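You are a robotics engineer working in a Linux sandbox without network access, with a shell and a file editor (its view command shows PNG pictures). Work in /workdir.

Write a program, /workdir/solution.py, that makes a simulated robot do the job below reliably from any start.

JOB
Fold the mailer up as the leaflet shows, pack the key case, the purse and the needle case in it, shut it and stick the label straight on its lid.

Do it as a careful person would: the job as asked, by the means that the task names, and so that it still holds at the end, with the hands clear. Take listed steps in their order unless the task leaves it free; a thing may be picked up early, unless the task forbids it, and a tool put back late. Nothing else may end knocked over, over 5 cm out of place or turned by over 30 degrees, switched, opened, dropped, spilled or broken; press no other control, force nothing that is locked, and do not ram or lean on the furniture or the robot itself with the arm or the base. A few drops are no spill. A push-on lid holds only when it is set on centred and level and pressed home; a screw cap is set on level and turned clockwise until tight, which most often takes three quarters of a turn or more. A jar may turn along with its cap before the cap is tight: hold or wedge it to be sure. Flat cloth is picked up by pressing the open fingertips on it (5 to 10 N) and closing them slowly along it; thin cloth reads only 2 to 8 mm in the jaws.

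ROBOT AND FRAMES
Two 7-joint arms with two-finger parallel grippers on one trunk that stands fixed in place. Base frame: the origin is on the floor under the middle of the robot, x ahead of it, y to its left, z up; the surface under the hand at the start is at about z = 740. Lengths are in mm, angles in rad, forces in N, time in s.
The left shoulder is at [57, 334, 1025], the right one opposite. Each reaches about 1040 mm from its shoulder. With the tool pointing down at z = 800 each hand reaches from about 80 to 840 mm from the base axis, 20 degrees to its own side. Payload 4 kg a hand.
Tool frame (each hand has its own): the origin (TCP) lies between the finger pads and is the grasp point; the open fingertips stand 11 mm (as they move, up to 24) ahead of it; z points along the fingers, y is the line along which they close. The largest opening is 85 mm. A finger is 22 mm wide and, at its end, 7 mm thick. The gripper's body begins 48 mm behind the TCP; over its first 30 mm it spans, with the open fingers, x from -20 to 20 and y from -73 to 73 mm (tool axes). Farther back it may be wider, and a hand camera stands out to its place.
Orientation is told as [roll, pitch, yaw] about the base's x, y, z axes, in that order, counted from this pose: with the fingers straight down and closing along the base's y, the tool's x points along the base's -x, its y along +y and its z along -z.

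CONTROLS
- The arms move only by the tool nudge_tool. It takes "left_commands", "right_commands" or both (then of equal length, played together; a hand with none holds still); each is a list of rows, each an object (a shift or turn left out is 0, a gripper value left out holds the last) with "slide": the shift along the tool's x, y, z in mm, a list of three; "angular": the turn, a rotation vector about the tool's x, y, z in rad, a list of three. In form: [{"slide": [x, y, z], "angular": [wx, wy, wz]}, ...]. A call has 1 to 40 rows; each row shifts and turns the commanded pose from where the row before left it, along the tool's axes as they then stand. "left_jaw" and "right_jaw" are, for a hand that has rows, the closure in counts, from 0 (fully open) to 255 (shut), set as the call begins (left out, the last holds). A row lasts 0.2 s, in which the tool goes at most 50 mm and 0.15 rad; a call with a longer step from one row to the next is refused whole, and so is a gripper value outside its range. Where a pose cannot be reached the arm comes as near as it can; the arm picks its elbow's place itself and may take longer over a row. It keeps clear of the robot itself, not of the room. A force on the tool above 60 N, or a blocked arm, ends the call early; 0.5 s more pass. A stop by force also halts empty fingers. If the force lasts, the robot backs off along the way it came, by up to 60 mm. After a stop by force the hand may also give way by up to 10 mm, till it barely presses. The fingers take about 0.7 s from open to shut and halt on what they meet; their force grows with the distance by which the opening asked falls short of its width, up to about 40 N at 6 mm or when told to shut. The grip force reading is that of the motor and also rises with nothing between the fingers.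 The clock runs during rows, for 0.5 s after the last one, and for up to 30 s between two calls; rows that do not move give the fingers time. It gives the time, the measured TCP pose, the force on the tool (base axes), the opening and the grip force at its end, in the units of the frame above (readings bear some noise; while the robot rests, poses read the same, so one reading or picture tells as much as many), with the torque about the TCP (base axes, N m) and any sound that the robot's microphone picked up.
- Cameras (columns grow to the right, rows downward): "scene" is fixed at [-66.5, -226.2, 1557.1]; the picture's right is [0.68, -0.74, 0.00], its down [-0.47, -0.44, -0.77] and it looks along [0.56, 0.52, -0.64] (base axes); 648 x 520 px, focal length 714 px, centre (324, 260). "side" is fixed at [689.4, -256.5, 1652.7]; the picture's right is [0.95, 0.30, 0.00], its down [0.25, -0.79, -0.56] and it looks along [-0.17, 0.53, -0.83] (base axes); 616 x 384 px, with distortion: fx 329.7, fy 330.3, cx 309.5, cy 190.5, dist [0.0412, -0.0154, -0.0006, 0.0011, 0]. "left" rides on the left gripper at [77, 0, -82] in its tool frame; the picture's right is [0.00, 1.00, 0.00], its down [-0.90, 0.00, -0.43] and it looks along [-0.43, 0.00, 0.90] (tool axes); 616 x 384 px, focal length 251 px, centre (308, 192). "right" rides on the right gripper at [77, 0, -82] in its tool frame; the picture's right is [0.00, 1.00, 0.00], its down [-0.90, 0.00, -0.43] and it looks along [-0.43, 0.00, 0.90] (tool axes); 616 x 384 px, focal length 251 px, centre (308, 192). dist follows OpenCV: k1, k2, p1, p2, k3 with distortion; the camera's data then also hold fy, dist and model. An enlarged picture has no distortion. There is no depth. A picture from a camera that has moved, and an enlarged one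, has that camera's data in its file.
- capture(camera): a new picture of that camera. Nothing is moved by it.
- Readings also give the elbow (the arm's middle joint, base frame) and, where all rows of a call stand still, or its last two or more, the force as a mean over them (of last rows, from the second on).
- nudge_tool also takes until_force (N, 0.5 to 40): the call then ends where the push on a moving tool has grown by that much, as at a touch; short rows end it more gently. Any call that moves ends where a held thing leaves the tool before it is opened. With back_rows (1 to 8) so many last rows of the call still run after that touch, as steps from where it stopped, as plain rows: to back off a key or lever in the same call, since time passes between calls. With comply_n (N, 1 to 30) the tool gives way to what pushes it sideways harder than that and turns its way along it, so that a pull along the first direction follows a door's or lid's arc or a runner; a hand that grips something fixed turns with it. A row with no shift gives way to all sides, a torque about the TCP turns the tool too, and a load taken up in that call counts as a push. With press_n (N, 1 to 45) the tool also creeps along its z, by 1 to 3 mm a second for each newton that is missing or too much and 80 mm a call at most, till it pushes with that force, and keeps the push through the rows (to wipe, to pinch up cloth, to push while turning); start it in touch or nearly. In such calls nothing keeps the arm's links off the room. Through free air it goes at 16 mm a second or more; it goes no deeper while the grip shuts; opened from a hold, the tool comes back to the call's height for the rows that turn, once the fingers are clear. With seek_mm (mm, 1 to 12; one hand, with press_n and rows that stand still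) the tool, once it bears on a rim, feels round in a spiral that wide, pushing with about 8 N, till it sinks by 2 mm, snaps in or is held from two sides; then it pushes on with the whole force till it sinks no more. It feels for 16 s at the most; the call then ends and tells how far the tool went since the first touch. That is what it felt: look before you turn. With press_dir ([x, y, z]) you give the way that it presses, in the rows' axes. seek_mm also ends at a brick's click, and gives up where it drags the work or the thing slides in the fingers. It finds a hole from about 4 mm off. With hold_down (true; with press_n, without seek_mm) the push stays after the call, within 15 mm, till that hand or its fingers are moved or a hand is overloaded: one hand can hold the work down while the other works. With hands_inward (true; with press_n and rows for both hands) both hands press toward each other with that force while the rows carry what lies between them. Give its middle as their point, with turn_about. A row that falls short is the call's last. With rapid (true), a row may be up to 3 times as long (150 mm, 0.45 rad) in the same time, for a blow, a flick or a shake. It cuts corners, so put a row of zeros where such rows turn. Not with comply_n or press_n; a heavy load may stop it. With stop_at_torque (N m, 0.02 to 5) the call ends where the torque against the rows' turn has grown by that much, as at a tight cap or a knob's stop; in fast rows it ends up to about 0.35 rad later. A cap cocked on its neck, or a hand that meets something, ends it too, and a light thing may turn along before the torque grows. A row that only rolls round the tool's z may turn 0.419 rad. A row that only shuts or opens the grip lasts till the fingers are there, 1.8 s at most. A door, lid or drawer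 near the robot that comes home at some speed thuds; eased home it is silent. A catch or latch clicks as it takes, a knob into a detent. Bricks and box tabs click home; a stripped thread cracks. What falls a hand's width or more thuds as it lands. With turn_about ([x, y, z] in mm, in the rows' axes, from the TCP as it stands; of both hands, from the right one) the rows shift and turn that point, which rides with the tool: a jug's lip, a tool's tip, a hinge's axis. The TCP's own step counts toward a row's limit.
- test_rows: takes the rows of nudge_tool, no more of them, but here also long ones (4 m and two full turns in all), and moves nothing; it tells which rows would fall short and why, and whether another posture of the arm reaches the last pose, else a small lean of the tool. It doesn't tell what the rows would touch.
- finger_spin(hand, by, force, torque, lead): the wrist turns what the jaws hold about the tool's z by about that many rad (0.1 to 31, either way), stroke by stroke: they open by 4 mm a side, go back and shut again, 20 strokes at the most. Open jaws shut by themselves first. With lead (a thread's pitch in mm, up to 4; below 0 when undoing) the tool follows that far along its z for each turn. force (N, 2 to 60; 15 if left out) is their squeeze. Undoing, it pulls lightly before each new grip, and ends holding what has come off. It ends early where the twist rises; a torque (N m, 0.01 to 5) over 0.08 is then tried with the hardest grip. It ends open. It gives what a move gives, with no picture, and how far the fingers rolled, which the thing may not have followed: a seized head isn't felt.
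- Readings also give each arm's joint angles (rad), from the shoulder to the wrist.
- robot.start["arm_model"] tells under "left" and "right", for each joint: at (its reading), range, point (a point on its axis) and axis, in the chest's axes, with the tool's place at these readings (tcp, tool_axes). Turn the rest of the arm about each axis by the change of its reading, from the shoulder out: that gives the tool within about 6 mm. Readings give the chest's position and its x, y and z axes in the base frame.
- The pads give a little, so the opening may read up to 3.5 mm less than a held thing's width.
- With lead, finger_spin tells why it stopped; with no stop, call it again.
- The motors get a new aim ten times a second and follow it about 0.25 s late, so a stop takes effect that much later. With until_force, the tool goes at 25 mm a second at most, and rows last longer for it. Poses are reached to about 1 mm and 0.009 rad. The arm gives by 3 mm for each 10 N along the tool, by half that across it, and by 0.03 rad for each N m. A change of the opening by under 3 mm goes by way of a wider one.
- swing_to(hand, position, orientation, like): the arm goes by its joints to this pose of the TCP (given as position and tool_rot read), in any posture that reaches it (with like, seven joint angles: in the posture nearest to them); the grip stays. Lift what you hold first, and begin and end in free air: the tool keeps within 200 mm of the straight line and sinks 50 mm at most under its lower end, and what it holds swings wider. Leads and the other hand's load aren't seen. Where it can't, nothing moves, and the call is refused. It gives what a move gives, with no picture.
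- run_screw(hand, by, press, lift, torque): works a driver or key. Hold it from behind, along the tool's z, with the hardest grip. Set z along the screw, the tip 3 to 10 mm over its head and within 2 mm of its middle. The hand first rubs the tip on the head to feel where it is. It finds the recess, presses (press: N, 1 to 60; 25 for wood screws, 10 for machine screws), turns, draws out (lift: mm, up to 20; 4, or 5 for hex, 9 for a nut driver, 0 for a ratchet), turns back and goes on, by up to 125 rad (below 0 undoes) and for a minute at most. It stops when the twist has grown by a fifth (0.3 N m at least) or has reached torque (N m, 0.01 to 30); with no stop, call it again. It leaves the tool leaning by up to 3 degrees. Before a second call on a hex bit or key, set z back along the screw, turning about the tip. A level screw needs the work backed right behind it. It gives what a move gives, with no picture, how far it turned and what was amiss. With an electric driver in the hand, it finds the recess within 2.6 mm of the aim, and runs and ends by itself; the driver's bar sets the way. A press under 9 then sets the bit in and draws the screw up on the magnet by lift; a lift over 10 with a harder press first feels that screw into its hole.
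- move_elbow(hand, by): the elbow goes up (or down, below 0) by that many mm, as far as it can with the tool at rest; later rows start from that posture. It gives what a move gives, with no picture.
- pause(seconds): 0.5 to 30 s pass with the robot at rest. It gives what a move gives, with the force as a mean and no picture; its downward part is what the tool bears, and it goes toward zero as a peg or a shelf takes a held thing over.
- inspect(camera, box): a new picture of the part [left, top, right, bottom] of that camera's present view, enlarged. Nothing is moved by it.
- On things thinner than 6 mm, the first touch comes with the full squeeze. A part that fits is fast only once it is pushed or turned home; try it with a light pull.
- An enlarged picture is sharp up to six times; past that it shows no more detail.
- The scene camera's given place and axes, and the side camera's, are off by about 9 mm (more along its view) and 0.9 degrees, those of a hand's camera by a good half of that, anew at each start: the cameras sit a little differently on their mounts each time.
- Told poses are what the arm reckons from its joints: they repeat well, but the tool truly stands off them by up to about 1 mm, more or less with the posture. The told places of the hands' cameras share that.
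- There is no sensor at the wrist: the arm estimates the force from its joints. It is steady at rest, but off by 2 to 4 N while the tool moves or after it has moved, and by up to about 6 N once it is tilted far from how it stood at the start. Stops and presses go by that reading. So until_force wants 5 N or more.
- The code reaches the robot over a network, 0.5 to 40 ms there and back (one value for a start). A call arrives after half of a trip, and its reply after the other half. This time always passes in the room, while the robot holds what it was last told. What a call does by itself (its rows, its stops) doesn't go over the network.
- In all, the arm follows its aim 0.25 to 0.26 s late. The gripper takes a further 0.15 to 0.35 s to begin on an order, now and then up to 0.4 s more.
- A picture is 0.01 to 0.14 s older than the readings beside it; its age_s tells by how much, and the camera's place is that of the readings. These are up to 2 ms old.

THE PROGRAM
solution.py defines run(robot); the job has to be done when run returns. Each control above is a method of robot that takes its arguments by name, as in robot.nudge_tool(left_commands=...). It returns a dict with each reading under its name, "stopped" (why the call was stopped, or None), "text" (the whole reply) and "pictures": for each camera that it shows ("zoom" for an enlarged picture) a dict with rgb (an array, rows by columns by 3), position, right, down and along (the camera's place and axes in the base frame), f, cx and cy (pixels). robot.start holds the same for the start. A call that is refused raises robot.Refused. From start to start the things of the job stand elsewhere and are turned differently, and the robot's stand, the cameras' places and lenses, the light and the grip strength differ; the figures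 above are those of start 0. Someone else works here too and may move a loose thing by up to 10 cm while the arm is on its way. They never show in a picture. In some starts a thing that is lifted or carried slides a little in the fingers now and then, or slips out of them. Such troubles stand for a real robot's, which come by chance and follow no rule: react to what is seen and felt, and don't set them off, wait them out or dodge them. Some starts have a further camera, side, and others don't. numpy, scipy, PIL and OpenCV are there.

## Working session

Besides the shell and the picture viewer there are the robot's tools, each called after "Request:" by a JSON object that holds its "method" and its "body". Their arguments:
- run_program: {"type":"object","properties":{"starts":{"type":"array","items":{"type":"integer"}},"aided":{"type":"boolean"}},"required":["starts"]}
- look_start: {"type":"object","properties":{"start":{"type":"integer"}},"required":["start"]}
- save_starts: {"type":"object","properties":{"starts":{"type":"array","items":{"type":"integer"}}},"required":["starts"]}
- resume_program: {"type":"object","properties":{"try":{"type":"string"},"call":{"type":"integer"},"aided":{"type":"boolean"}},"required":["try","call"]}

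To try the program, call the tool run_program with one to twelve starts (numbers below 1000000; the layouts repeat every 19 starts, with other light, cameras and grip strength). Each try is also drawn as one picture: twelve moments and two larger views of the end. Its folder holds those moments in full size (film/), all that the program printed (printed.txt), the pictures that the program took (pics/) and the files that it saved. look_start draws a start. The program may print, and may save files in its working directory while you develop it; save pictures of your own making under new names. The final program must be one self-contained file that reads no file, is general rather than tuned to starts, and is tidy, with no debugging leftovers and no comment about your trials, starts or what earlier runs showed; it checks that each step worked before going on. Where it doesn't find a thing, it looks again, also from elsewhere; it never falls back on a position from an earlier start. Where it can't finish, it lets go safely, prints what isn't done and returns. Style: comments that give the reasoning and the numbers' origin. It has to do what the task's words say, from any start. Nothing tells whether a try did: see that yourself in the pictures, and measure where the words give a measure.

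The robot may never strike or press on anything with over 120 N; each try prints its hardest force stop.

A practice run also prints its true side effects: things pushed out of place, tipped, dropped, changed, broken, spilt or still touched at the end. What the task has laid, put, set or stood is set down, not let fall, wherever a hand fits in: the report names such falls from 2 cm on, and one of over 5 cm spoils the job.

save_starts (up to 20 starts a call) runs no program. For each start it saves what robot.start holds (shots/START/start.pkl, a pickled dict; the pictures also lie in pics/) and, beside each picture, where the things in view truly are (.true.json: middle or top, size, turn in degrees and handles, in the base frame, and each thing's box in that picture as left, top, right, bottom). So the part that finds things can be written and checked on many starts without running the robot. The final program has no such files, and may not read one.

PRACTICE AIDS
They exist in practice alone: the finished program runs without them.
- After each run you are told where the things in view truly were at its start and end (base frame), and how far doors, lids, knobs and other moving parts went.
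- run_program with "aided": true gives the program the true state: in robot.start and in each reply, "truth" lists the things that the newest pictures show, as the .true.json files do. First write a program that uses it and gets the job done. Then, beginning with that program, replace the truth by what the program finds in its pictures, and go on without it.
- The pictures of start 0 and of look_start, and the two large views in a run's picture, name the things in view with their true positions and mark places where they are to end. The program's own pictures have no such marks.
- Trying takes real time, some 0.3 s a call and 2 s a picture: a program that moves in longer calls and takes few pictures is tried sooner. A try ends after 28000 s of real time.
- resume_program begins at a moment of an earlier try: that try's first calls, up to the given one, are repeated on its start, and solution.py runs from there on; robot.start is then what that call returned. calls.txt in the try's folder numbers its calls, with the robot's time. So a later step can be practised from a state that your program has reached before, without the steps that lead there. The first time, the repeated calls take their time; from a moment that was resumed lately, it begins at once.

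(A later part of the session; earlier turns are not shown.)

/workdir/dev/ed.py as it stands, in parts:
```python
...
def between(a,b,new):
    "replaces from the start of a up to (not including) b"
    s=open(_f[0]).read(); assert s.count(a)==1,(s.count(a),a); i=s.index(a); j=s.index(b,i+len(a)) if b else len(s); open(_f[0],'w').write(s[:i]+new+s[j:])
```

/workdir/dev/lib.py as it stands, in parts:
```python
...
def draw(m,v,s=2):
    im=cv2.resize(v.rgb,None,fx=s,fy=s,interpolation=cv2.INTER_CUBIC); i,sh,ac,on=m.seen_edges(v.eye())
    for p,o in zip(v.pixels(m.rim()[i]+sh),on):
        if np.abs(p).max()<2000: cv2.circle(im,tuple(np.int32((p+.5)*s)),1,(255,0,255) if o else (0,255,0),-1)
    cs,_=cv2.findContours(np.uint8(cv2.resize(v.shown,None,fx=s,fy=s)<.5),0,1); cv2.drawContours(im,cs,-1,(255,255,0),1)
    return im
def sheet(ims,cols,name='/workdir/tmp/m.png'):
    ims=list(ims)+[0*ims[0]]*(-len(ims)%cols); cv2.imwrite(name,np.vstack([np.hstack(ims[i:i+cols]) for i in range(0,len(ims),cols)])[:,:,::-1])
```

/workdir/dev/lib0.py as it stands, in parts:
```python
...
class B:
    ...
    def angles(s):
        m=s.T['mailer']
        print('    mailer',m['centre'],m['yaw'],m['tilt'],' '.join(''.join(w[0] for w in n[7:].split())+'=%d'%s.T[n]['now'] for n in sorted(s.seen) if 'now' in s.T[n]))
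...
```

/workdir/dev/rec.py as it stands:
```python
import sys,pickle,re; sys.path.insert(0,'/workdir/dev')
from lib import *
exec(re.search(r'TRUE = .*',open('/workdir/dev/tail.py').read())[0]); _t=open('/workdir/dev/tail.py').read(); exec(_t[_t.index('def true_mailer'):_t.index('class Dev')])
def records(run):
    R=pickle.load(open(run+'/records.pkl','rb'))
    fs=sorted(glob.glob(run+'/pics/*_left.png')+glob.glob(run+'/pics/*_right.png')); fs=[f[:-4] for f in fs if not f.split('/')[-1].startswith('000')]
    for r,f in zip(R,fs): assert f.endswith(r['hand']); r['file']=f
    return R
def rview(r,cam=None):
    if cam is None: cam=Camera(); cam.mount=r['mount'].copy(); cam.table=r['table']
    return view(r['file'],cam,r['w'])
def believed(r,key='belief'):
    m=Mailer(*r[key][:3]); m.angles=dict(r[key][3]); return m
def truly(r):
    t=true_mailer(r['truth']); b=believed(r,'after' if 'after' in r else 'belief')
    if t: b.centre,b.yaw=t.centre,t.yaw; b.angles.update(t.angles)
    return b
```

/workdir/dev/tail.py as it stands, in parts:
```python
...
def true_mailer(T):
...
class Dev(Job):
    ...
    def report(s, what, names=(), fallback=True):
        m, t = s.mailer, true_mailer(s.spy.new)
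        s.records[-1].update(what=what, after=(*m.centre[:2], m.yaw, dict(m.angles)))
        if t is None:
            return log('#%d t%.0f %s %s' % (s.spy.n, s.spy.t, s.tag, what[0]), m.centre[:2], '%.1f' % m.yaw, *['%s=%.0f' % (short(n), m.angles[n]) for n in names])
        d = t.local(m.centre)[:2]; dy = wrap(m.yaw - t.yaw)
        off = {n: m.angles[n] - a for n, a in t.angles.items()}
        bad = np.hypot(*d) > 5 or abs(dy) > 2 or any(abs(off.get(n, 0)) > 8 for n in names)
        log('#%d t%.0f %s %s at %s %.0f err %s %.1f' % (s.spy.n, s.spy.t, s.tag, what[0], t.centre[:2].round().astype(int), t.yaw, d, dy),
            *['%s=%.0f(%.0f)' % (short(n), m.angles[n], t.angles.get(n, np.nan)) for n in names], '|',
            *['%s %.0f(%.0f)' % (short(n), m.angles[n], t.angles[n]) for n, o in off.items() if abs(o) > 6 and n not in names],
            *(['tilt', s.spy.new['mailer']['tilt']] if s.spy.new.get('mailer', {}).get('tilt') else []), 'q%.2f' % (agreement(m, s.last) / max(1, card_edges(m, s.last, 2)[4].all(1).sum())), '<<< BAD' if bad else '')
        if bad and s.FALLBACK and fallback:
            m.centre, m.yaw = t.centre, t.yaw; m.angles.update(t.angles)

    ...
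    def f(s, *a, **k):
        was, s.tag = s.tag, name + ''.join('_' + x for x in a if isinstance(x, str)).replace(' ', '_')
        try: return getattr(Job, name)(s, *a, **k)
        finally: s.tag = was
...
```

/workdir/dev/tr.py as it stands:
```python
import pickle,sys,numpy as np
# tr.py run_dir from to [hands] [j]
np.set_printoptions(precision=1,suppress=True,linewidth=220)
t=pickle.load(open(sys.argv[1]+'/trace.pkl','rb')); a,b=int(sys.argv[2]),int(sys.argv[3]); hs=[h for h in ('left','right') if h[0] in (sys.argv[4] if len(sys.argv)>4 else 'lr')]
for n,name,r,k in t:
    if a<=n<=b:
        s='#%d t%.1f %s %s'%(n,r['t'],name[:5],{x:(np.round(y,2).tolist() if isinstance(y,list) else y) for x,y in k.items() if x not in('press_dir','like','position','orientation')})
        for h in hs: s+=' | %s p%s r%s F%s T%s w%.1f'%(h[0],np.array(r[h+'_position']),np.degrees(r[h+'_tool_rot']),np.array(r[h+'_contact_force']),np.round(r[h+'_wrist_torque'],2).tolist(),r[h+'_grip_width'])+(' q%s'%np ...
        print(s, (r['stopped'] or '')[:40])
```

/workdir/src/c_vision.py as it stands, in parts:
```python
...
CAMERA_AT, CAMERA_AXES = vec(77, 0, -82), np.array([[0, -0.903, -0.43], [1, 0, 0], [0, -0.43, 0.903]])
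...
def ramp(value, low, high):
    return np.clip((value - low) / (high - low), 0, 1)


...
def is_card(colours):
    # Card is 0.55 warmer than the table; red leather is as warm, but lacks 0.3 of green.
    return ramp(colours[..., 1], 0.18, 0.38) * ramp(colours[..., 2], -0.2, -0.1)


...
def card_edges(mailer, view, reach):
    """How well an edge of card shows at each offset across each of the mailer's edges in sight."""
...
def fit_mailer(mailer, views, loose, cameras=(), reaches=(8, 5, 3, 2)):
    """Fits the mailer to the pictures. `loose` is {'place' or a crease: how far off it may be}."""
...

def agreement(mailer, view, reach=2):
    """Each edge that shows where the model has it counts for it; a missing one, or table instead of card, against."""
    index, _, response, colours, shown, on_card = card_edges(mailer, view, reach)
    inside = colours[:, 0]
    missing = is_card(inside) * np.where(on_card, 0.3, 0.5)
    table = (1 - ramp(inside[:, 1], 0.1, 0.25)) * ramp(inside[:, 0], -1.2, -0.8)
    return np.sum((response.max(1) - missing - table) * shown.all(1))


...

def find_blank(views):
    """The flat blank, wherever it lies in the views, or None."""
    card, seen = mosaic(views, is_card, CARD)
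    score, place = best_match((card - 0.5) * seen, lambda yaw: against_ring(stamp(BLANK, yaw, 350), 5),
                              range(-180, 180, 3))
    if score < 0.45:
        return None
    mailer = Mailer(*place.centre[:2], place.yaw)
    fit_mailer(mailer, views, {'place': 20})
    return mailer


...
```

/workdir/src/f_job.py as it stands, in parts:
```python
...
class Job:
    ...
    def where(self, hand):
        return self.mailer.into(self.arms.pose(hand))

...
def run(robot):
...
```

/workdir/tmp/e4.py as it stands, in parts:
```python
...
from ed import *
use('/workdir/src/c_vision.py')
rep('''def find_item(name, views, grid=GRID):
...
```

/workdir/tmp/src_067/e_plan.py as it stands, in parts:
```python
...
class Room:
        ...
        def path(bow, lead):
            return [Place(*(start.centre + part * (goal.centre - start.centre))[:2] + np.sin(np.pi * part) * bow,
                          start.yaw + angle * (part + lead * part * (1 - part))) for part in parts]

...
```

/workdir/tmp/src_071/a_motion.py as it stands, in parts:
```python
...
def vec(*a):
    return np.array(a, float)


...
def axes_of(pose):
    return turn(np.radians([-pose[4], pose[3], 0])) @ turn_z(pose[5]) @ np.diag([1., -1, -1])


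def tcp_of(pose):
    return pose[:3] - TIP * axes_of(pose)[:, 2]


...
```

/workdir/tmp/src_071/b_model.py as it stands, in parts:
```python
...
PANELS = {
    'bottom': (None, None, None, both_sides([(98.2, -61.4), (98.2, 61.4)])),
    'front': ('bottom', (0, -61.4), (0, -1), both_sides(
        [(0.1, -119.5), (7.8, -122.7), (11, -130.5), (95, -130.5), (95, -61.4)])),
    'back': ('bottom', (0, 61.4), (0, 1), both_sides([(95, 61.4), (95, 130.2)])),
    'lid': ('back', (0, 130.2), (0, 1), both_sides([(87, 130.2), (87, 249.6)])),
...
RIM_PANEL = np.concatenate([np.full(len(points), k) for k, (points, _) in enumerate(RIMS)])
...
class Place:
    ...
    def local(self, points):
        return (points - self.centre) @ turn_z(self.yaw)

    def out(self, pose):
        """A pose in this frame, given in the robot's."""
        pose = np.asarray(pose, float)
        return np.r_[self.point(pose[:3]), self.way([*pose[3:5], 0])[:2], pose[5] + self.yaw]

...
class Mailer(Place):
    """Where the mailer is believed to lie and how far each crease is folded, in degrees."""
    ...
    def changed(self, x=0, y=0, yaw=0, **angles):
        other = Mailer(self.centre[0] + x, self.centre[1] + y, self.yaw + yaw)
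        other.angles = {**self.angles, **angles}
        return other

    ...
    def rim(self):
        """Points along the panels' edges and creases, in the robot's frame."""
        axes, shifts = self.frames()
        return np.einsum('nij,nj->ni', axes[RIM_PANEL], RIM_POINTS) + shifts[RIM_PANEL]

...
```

```bash
cd /workdir
sed -n '/== pack_all/,$p' runs/071_start66/log.txt | cut -c1-200; python dev/tr.py runs/071_start66 385 412 l | cut -c1-170; grep -l "left the tool" runs/0[67]*/log.txt | wc -l; grep -h -B1 "thud" runs/06[7-9]*/log.txt runs/07*/log.txt | cut -c1-160 | head -30
```

```text
== pack_all #320 t607 real 1285
#325 t615 pack_all look at [501 232] -94 err [-0.2  0.5] 0.9 back=84(nan) lid=3(1) | q0.40 
#336 t633 picked lean 25 spin 90 w47.5 key case true [442.0, 617.0, 748.0] 90.0 tilt 0 err [0.5 2. ] 0
  held key case (array([-1.1, -7.6]), np.float64(-88.89642048428891)) true [ -0.3  -8.1 125. ]
#349 t654 pack_all look at [501 232] -94 err [ 0.2 -1.7] 0.8 back=83(85) | q0.36 
packed key case [-0.5  8.  11. ] yaw -89.76417137403087 tilt 0
#360 t667 picked lean 25 spin 90 w51.8 purse true [714.0, 549.0, 749.0] -86.0 tilt 0 err [0.  2.5] -4
  #363 STOP stopped in row 6 (left hand): the held thing left the tool; the commanded pose is now the measured one
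  #363 heard: thud
  held purse None true [-145.6  -12.2    9. ]
FAILED #426 t731 pack_all the purse could not be picked up ['pack_all:1376', 'pack:1945', 'pack:1346', 'pick:1934', 'pick:1283', 'attempts:25']
{'front': 84.9, 'back': 85.3, 'lid': 0.6, 'flap': 9.7, 'lo': 89.6, 'lt': 91.8, 'li': 88.5, 'lfe': 89.5, 'lbe': 89.5, 'lw': 1.3, 'ro': 89.6, 'rt': 89.0, 'ri': 90.5, 'rfe': 89.5, 'rbe': 89.5, 'rw': 0.2}
#386 t699.1 nudge {'left_jaw': 1} | l p[485.1 378.9 824.4] r[  -0.2   24.8 -179.9] F[-0.8  0.2 -1.3] T[0.01, 0.04, -0.09] w85.3 
#387 t700.1 pause {'seconds': 0.5} | l p[485.  378.9 824.2] r[  -0.2   24.8 -179.9] F[-0.5  0.3 -1.3] T[-0.01, 0.08, -0.09] w85.3 
#389 t701.1 nudge {'left_jaw': 40} | l p[477.7 392.2 789.5] r[  -0.1   24.8 -179.8] F[0.1 0.9 0.6] T[-0.29, 0.15, -0.11] w72.4 
#390 t702.3 nudge {'until_force': 10} | l p[478.3 392.1 787.9] r[   0.4   25.1 -179.8] F[-1.3 -0.2 -0.5] T[-0.3, -0.03, -0.13] w72.4 stopped in row 3 (left hand): the for
#391 t703.4 nudge {'left_jaw': 40} | l p[477.5 391.3 827.9] r[  -0.1   24.9 -179.9] F[-1.3  2.2 -5.1] T[-0.44, -0.22, -0.45] w72.4 
#393 t704.3 nudge {'left_jaw': 1} | l p[477.5 390.4 823.1] r[ -0.6  24.8 179.9] F[ 0.5  1.4 -3.5] T[-0.31, 0.09, -0.27] w85.3 
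#394 t705.4 pause {'seconds': 0.5} | l p[477.7 390.6 823.6] r[ -0.6  24.8 179.9] F[ 0.   1.9 -3.4] T[-0.41, 0.07, -0.33] w85.3 
#396 t706.4 nudge {'left_jaw': 40} | l p[476.5 392.8 789.2] r[ -0.5  24.9 180. ] F[0.2 1.6 1.3] T[-0.39, 0.13, -0.2] w72.4 
#397 t707.6 nudge {'until_force': 10} | l p[476.5 391.7 787.3] r[  0.   24.9 179.8] F[0.5 1.  3.2] T[-0.27, 0.34, -0.26] w72.7 stopped in row 3 (left hand): the force 
#398 t708.7 nudge {'left_jaw': 40} | l p[476.  392.3 827.5] r[  -0.7   25.  -180. ] F[-0.5  1.  -1.5] T[-0.31, 0.03, -0.24] w72.4 
#400 t709.6 nudge {'left_jaw': 1} | l p[477.1 392.9 823.2] r[ -0.2  24.7 179.8] F[-0.5  1.1 -1. ] T[-0.36, -0.08, -0.1] w85.3 
#401 t710.7 pause {'seconds': 0.5} | l p[477.3 392.9 823.2] r[ -0.2  24.7 179.7] F[-0.4  1.1 -1.1] T[-0.37, -0.08, -0.11] w85.3 
#403 t712.2 nudge {'left_jaw': 40} | l p[475.8 393.7 788.4] r[ -0.1  24.7 179.8] F[ 0.1 -0.3  0.2] T[-0.18, 0.05, 0.0] w72.4 
#404 t713.3 nudge {'until_force': 10} | l p[476.8 393.1 787.3] r[  0.2  24.9 179.8] F[-0.5 -0.1  0.7] T[-0.19, -0.04, -0.03] w72.4 stopped in row 3 (left hand): the force
#405 t714.5 nudge {'left_jaw': 40} | l p[476.1 393.9 826.8] r[ -0.1  24.9 179.7] F[-0.3  0.3 -1.8] T[-0.13, 0.02, -0.06] w72.4 
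#407 t715.9 nudge {'left_jaw': 1} | l p[474.9 393.9 823.1] r[   0.    24.9 -179.8] F[-0.5  1.2 -2.2] T[-0.18, 0.05, -0.12] w85.3 
#408 t716.9 pause {'seconds': 0.5} | l p[474.8 393.8 823.1] r[   0.    24.9 -179.8] F[-0.4  1.3 -2.3] T[-0.19, 0.05, -0.13] w85.3 
#410 t718.0 nudge {'left_jaw': 40} | l p[476.3 396.5 788.6] r[   0.    24.9 -179.8] F[ 0.   1.3 -1. ] T[-0.51, -0.08, -0.09] w72.4 
#411 t719.1 nudge {'until_force': 10} | l p[476.3 395.2 786.9] r[   0.5   25.1 -179.8] F[-0.2  0.4  1.8] T[-0.45, 0.07, -0.26] w72.7 stopped in row 3 (left hand): the for
#412 t720.3 nudge {'left_jaw': 40} | l p[476.  395.3 826.6] r[ -0.1  24.8 179.9] F[-0.8  0.6 -1.4] T[-0.17, -0.09, -0.24] w72.4 
51
  #363 STOP stopped in row 6 (left hand): the held thing left the tool; the commanded pose is now the measured one
  #363 heard: thud
```

```bash
cd /workdir; grep -n "agreement" src/*.py dev/*.py | cut -c1-170; cat > tmp/e2.py <<'E'
import sys; sys.path.insert(0,'/workdir/dev'); from ed import *
use('src/c_vision.py')
between('def agreement(','def find_blank(','''def agreement(mailer, views, reach=2):
    """A score for each edge in sight: for the model where it shows, against it where it is missing or table is there."""
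    scores = []
    for view in views:
        _, _, response, colours, shown, on_card = card_edges(mailer, view, reach)
        inside = colours[:, 0]
        missing = is_card(inside) * np.where(on_card, 0.3, 0.5)
        table = (1 - ramp(inside[:, 1], 0.1, 0.25)) * ramp(inside[:, 0], -1.2, -0.8)
        scores.append((response.max(1) - missing - table)[shown.all(1)])
    return np.concatenate(scores)


def fit_best(mailer, views, starts, loose, reach=4):
    """Fits the mailer as it is believed to be, and from the three `starts`, mailers like it, that agree best."""
    starts = [mailer] + starts
    scores = np.array([np.inf] + [agreement(start, views, reach).sum() for start in starts[1:]])
    rims, fits = np.array([start.rim()[::10] for start in starts]), []
    for _ in range(4):
        k = scores.argmax()
        scores[np.linalg.norm(rims - rims[k], axis=2).max(1) < 8] = -np.inf      # these would end in the same fit
        fits.append(starts[k].changed())
        fit_mailer(fits[-1], views, loose, reaches=(2 * reach, 5, 3, 2))
    vars(mailer).update(vars(max(fits, key=lambda fit: agreement(fit, views).sum())))


def fit_crease(mailer, views, name, low, high, loose):
    """Finds how far a crease is folded, anywhere from low to high, while the `loose` parts give a little."""
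    fit_best(mailer, views, [mailer.changed(**{name: angle}) for angle in np.arange(low, high + 1, 2.0)], {**loose, name: 4})
    return mailer.angles[name]


def fit_shifted(mailer, views, loose):
    """Finds the mailer where it may have slid by 21 mm and turned by 12 degrees; failing that, by 100 and 32.

    A right fit scores 0.2 to 0.5 an edge, a wrong one 0.1 or less.
    """
    def near(count, step, turn_step, turns):
        return [mailer.changed(step * x, step * y, turn_step * yaw) for yaw in range(-turns, turns + 1)
                for x, y in itertools.product(range(-count, count + 1), repeat=2)]
    fit_best(mailer, views, near(3, 7, 4, 3), loose)
    if agreement(mailer, views).sum() < 0.12 * len(agreement(mailer, views)):
        fit_best(mailer, views, near(6, 16, 8, 4), {**loose, 'place': 10}, reach=9)
        fit_best(mailer, views, near(2, 7, 4, 2), loose)


def fit_lid(mailer, views):
    """Finds how far the lid is down and the flap folded, and whether the wings have sprung out (to 55 degrees)."""
    loose = {'place': 3, 'lid': 4, 'flap': 4}
    fit_shifted(mailer, views, loose)
    states = [(lid, 87.0) for lid in range(24, 93, 4)] + [(lid, 55.0) for lid in range(8, 27, 4)]
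    fit_best(mailer, views, [mailer.changed(lid=lid, flap=flap, **{'left wing': wing, 'right wing': wing})
                             for lid, wing in states for flap in range(10, 91, 6)], loose)


''')
use('dev/tail.py')
rep("(agreement(m, s.last) / max(1, card_edges(m, s.last, 2)[4].all(1).sum()))","agreement(m, [s.last]).mean()")
E
python tmp/e2.py
cat > tmp/v1.py <<'E'
exec(open('/workdir/dev/rec.py').read())
from multiprocessing import Pool
cv2.setNumThreads(1)
def one(run):
    R=records(run); out=[]
    for i,r in enumerate(R):
        w=r.get('what',('',))
        if r['tag']=='shut' and ((w[0]=='look' and w[1][0]=='both' and r['w']>60) or (w[0]=='measure' and w[1][1]=='lid')):
            rs=R[i-(w[1][0]=='both'):i+1]; v=[rview(x) for x in rs]; m=believed(r); T={}
            for x in R[max(0,i-1):i+3]: T={**x['truth'],**T} if x['n']>r['n'] else {**T,**x['truth']}
            t=true_mailer(T); t0=time.time(); fit_lid(m,v)
            out.append('%s #%d %s err %s q%.2f %.0fs '%(run[5:],r['n'],w[0],t.local(m.centre)[:2],agreement(m,v).mean(),time.time()-t0)+' '.join('%s %.0f(%.0f)'%(n,m.angles[n],t.angles.get(n,np.nan)) for n in('lid','flap','left wing')))
    return out
with Pool(2) as p:
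    for o in p.imap(one,sorted(glob.glob('runs/07[01]_*'))): 
        for l in o: print(l)
E
time python tmp/v1.py
```

```text
src/c_vision.py:203:def agreement(mailer, view, reach=2):
src/c_vision.py:214:    scores = np.array([np.inf] + [sum(agreement(start, view, 4) for view in views) for start in starts[1:]])
src/c_vision.py:221:        found.append((sum(agreement(fit, view) for view in views), fit))
dev/tail.py:82:            *(['tilt', s.spy.new['mailer']['tilt']] if s.spy.new.get('mailer', {}).get('tilt') else []), 'q%.2f' % (agreement(m, s.last) / max(1, card_edge
070_start57 #430 look err [0.1 0.1] q0.40 7s lid 31(28) flap 69(72) left wing 87(83)
070_start57 #441 measure err [0.6 0.5] q0.31 3s lid 89(91) flap 70(88) left wing 87(83)
070_start62 #484 look err [ 2.4 -0.9] q0.36 6s lid 20(23) flap 63(nan) left wing 55(53)
070_start63 #471 look err [ 0.7 -1.5] q0.43 6s lid 37(35) flap 66(70) left wing 87(86)
070_start63 #483 measure err [ 0.4 -1.1] q0.40 3s lid 89(91) flap 74(88) left wing 87(86)
070_start64 #487 look err [-0.6 -0.6] q0.36 6s lid 37(37) flap 66(70) left wing 87(87)
070_start64 #499 measure err [ 0.8 -0.4] q0.34 3s lid 89(91) flap 71(88) left wing 87(86)
070_start65 #481 look err [-1.7 -0.7] q0.40 6s lid 40(37) flap 69(71) left wing 87(87)
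070_start65 #493 measure err [-1.2 -0.6] q0.37 4s lid 90(91) flap 70(88) left wing 87(87)
070_start66 #452 look err [-0.9  0.4] q0.31 7s lid 37(38) flap 70(69) left wing 87(86)
070_start66 #464 measure err [-1.4 -0.7] q0.34 3s lid 90(91) flap 70(88) left wing 87(86)
070_start67 #464 look err [ 0.2 -0.5] q0.38 7s lid 31(29) flap 67(71) left wing 87(84)
070_start67 #476 measure err [3.4 0.9] q0.32 3s lid 88(91) flap 70(88) left wing 87(83)
070_start70 #479 look err [ 1.4 -0.1] q0.42 7s lid 23(24) flap 46(49) left wing 55(56)
070_start71 #480 look err [0.6 0.4] q0.42 7s lid 30(30) flap 67(71) left wing 87(83)
070_start71 #492 measure err [ 1.  -0.5] q0.37 3s lid 90(91) flap 71(88) left wing 87(83)
070_start74 #427 look err [ 0.6 -0.7] q0.35 7s lid 29(30) flap 69(68) left wing 87(84)
070_start74 #438 measure err [ 1.2 -0.8] q0.39 3s lid 43(42) flap 68(nan) left wing 87(88)
071_start62 #462 look err [ 1.2 -0.8] q0.42 6s lid 30(28) flap 63(66) left wing 87(83)
071_start62 #475 measure err [-0.2 -0.8] q0.36 3s lid 90(91) flap 71(88) left wing 87(83)
071_start63 #477 look err [ 0.7 -1. ] q0.41 7s lid 36(38) flap 62(61) left wing 87(87)
071_start63 #489 measure err [-0.2 -1.5] q0.40 4s lid 89(91) flap 72(88) left wing 87(87)
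071_start67 #500 look err [ 0.  -0.7] q0.39 7s lid 30(29) flap 61(66) left wing 87(83)
071_start67 #512 measure err [2.8 1.6] q0.30 3s lid 87(91) flap 72(88) left wing 87(83)
071_start70 #493 look err [-1.2 -0.7] q0.42 7s lid 37(37) flap 62(63) left wing 87(87)
071_start70 #505 measure err [ 0.1 -0.7] q0.32 3s lid 89(91) flap 70(88) left wing 87(87)
071_start72 #482 look err [-1.5  0.5] q0.43 7s lid 39(38) flap 61(63) left wing 87(87)
071_start72 #494 measure err [ 0.2 -0.8] q0.33 3s lid 89(91) flap 70(88) left wing 87(87)
071_start73 #503 look err [-2.4 -3.6] q0.37 7s lid 33(34) flap 14(61) left wing 87(86)
071_start73 #515 measure err [ 1.4 -0.9] q0.37 3s lid 89(91) flap 67(88) left wing 87(86)
071_start74 #428 look err [ 0.  -0.9] q0.40 7s lid 39(38) flap 61(61) left wing 87(87)
071_start74 #440 measure err [ 0.9 -0.4] q0.35 3s lid 89(91) flap 70(88) left wing 87(87)
071_start78 #465 look err [ 2.2 -1.4] q0.38 7s lid 23(22) flap 10(37) left wing 55(54)
071_start80 #487 look err [ 0.6 -0.2] q0.38 6s lid 36(36) flap 63(62) left wing 87(86)
071_start80 #499 measure err [2.2 0.7] q0.35 3s lid 88(91) flap 71(88) left wing 87(86)
071_start84 #480 look err [ 0.7 -0. ] q0.39 22s lid 49(46) flap 7(10) left wing 87(88)
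071_start84 #491 measure err [ 0.9 -0.9] q0.43 3s lid 72(72) flap 8(nan) left wing 87(nan)
071_start87 #490 look err [1.7 0.7] q0.37 6s lid 39(38) flap 61(63) left wing 87(87)
071_start87 #502 measure err [ 2.  -0.6] q0.37 3s lid 89(91) flap 73(88) left wing 87(87)
real	1m52.405s
user	3m34.944s
sys	0m0.311s
```

```bash
cd /workdir; cat > tmp/v2.py <<'E'
exec(open('/workdir/dev/rec.py').read())
ims=[]
for run,n in (('runs/071_start73',503),('runs/071_start78',465)):
    R=records(run); i=[k for k,r in enumerate(R) if r['n']==n][0]
    v=[rview(x) for x in R[i-1:i+1]]; m=believed(R[i]); fit_lid(m,v)
    ims+=[draw(m,x,1) for x in v]
sheet(ims,2)
# visibility of the flap's rim from candidate poses
v=rview(R[i-1]); m=Mailer(0,0,0); k=list(PANELS).index('flap')
for name,pose in (('now',(-170,-20,160,-30,0,180)),('a',(-170,-30,200,-30,0,180)),('b',(-170,-30,230,-30,0,180)),('c',(-170,-30,200,-45,0,180)),('d',(-150,-30,240,-20,0,180)),('R',(135,0,125,25,0,0)),('R2',(150,-20,190,30,0,0)),('R3',(170,-30,200,30,0,0))):
    p=m.out(vec(*pose)); ax=axes_of(p); v.told=(tcp_of(p)+ax@CAMERA_AT, ax@CAMERA_AXES); s=name
    for lid,flap in ((30,10),(30,35),(35,62),(90,88)):
        m.angles.update({n:90. for n in m.angles}); m.angles.update(back=86,lid=lid,flap=flap)
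        idx,_,_,_,shown,on=card_edges(m,v,2); ok=shown.all(1)
        s+=' | flap %d/%d (%d on card) all %d'%((ok&(RIM_PANEL[idx]==k)).sum(),(RIM_PANEL[idx]==k).sum(),(ok&on&(RIM_PANEL[idx]==k)).sum(),ok.sum())
    print(s)
E
python tmp/v2.py
```

```text
now | flap 9/22 (0 on card) all 305 | flap 19/22 (4 on card) all 306 | flap 22/22 (6 on card) all 326 | flap 1/1 (1 on card) all 240
a | flap 22/22 (7 on card) all 339 | flap 22/22 (7 on card) all 328 | flap 23/23 (5 on card) all 355 | flap 7/7 (6 on card) all 273
b | flap 35/35 (8 on card) all 398 | flap 35/35 (8 on card) all 396 | flap 45/45 (20 on card) all 388 | flap 9/9 (9 on card) all 301
c | flap 22/22 (0 on card) all 327 | flap 22/22 (5 on card) all 318 | flap 22/22 (7 on card) all 292 | flap 3/3 (3 on card) all 246
d | flap 39/39 (12 on card) all 402 | flap 60/60 (23 on card) all 429 | flap 74/74 (31 on card) all 403 | flap 31/31 (31 on card) all 335
R | flap 0/22 (0 on card) all 225 | flap 0/22 (0 on card) all 225 | flap 2/24 (2 on card) all 256 | flap 1/1 (1 on card) all 226
R2 | flap 22/22 (6 on card) all 328 | flap 22/22 (6 on card) all 320 | flap 24/24 (4 on card) all 338 | flap 2/2 (2 on card) all 263
R3 | flap 22/22 (7 on card) all 339 | flap 22/22 (7 on card) all 327 | flap 23/23 (5 on card) all 354 | flap 7/7 (6 on card) all 273
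```

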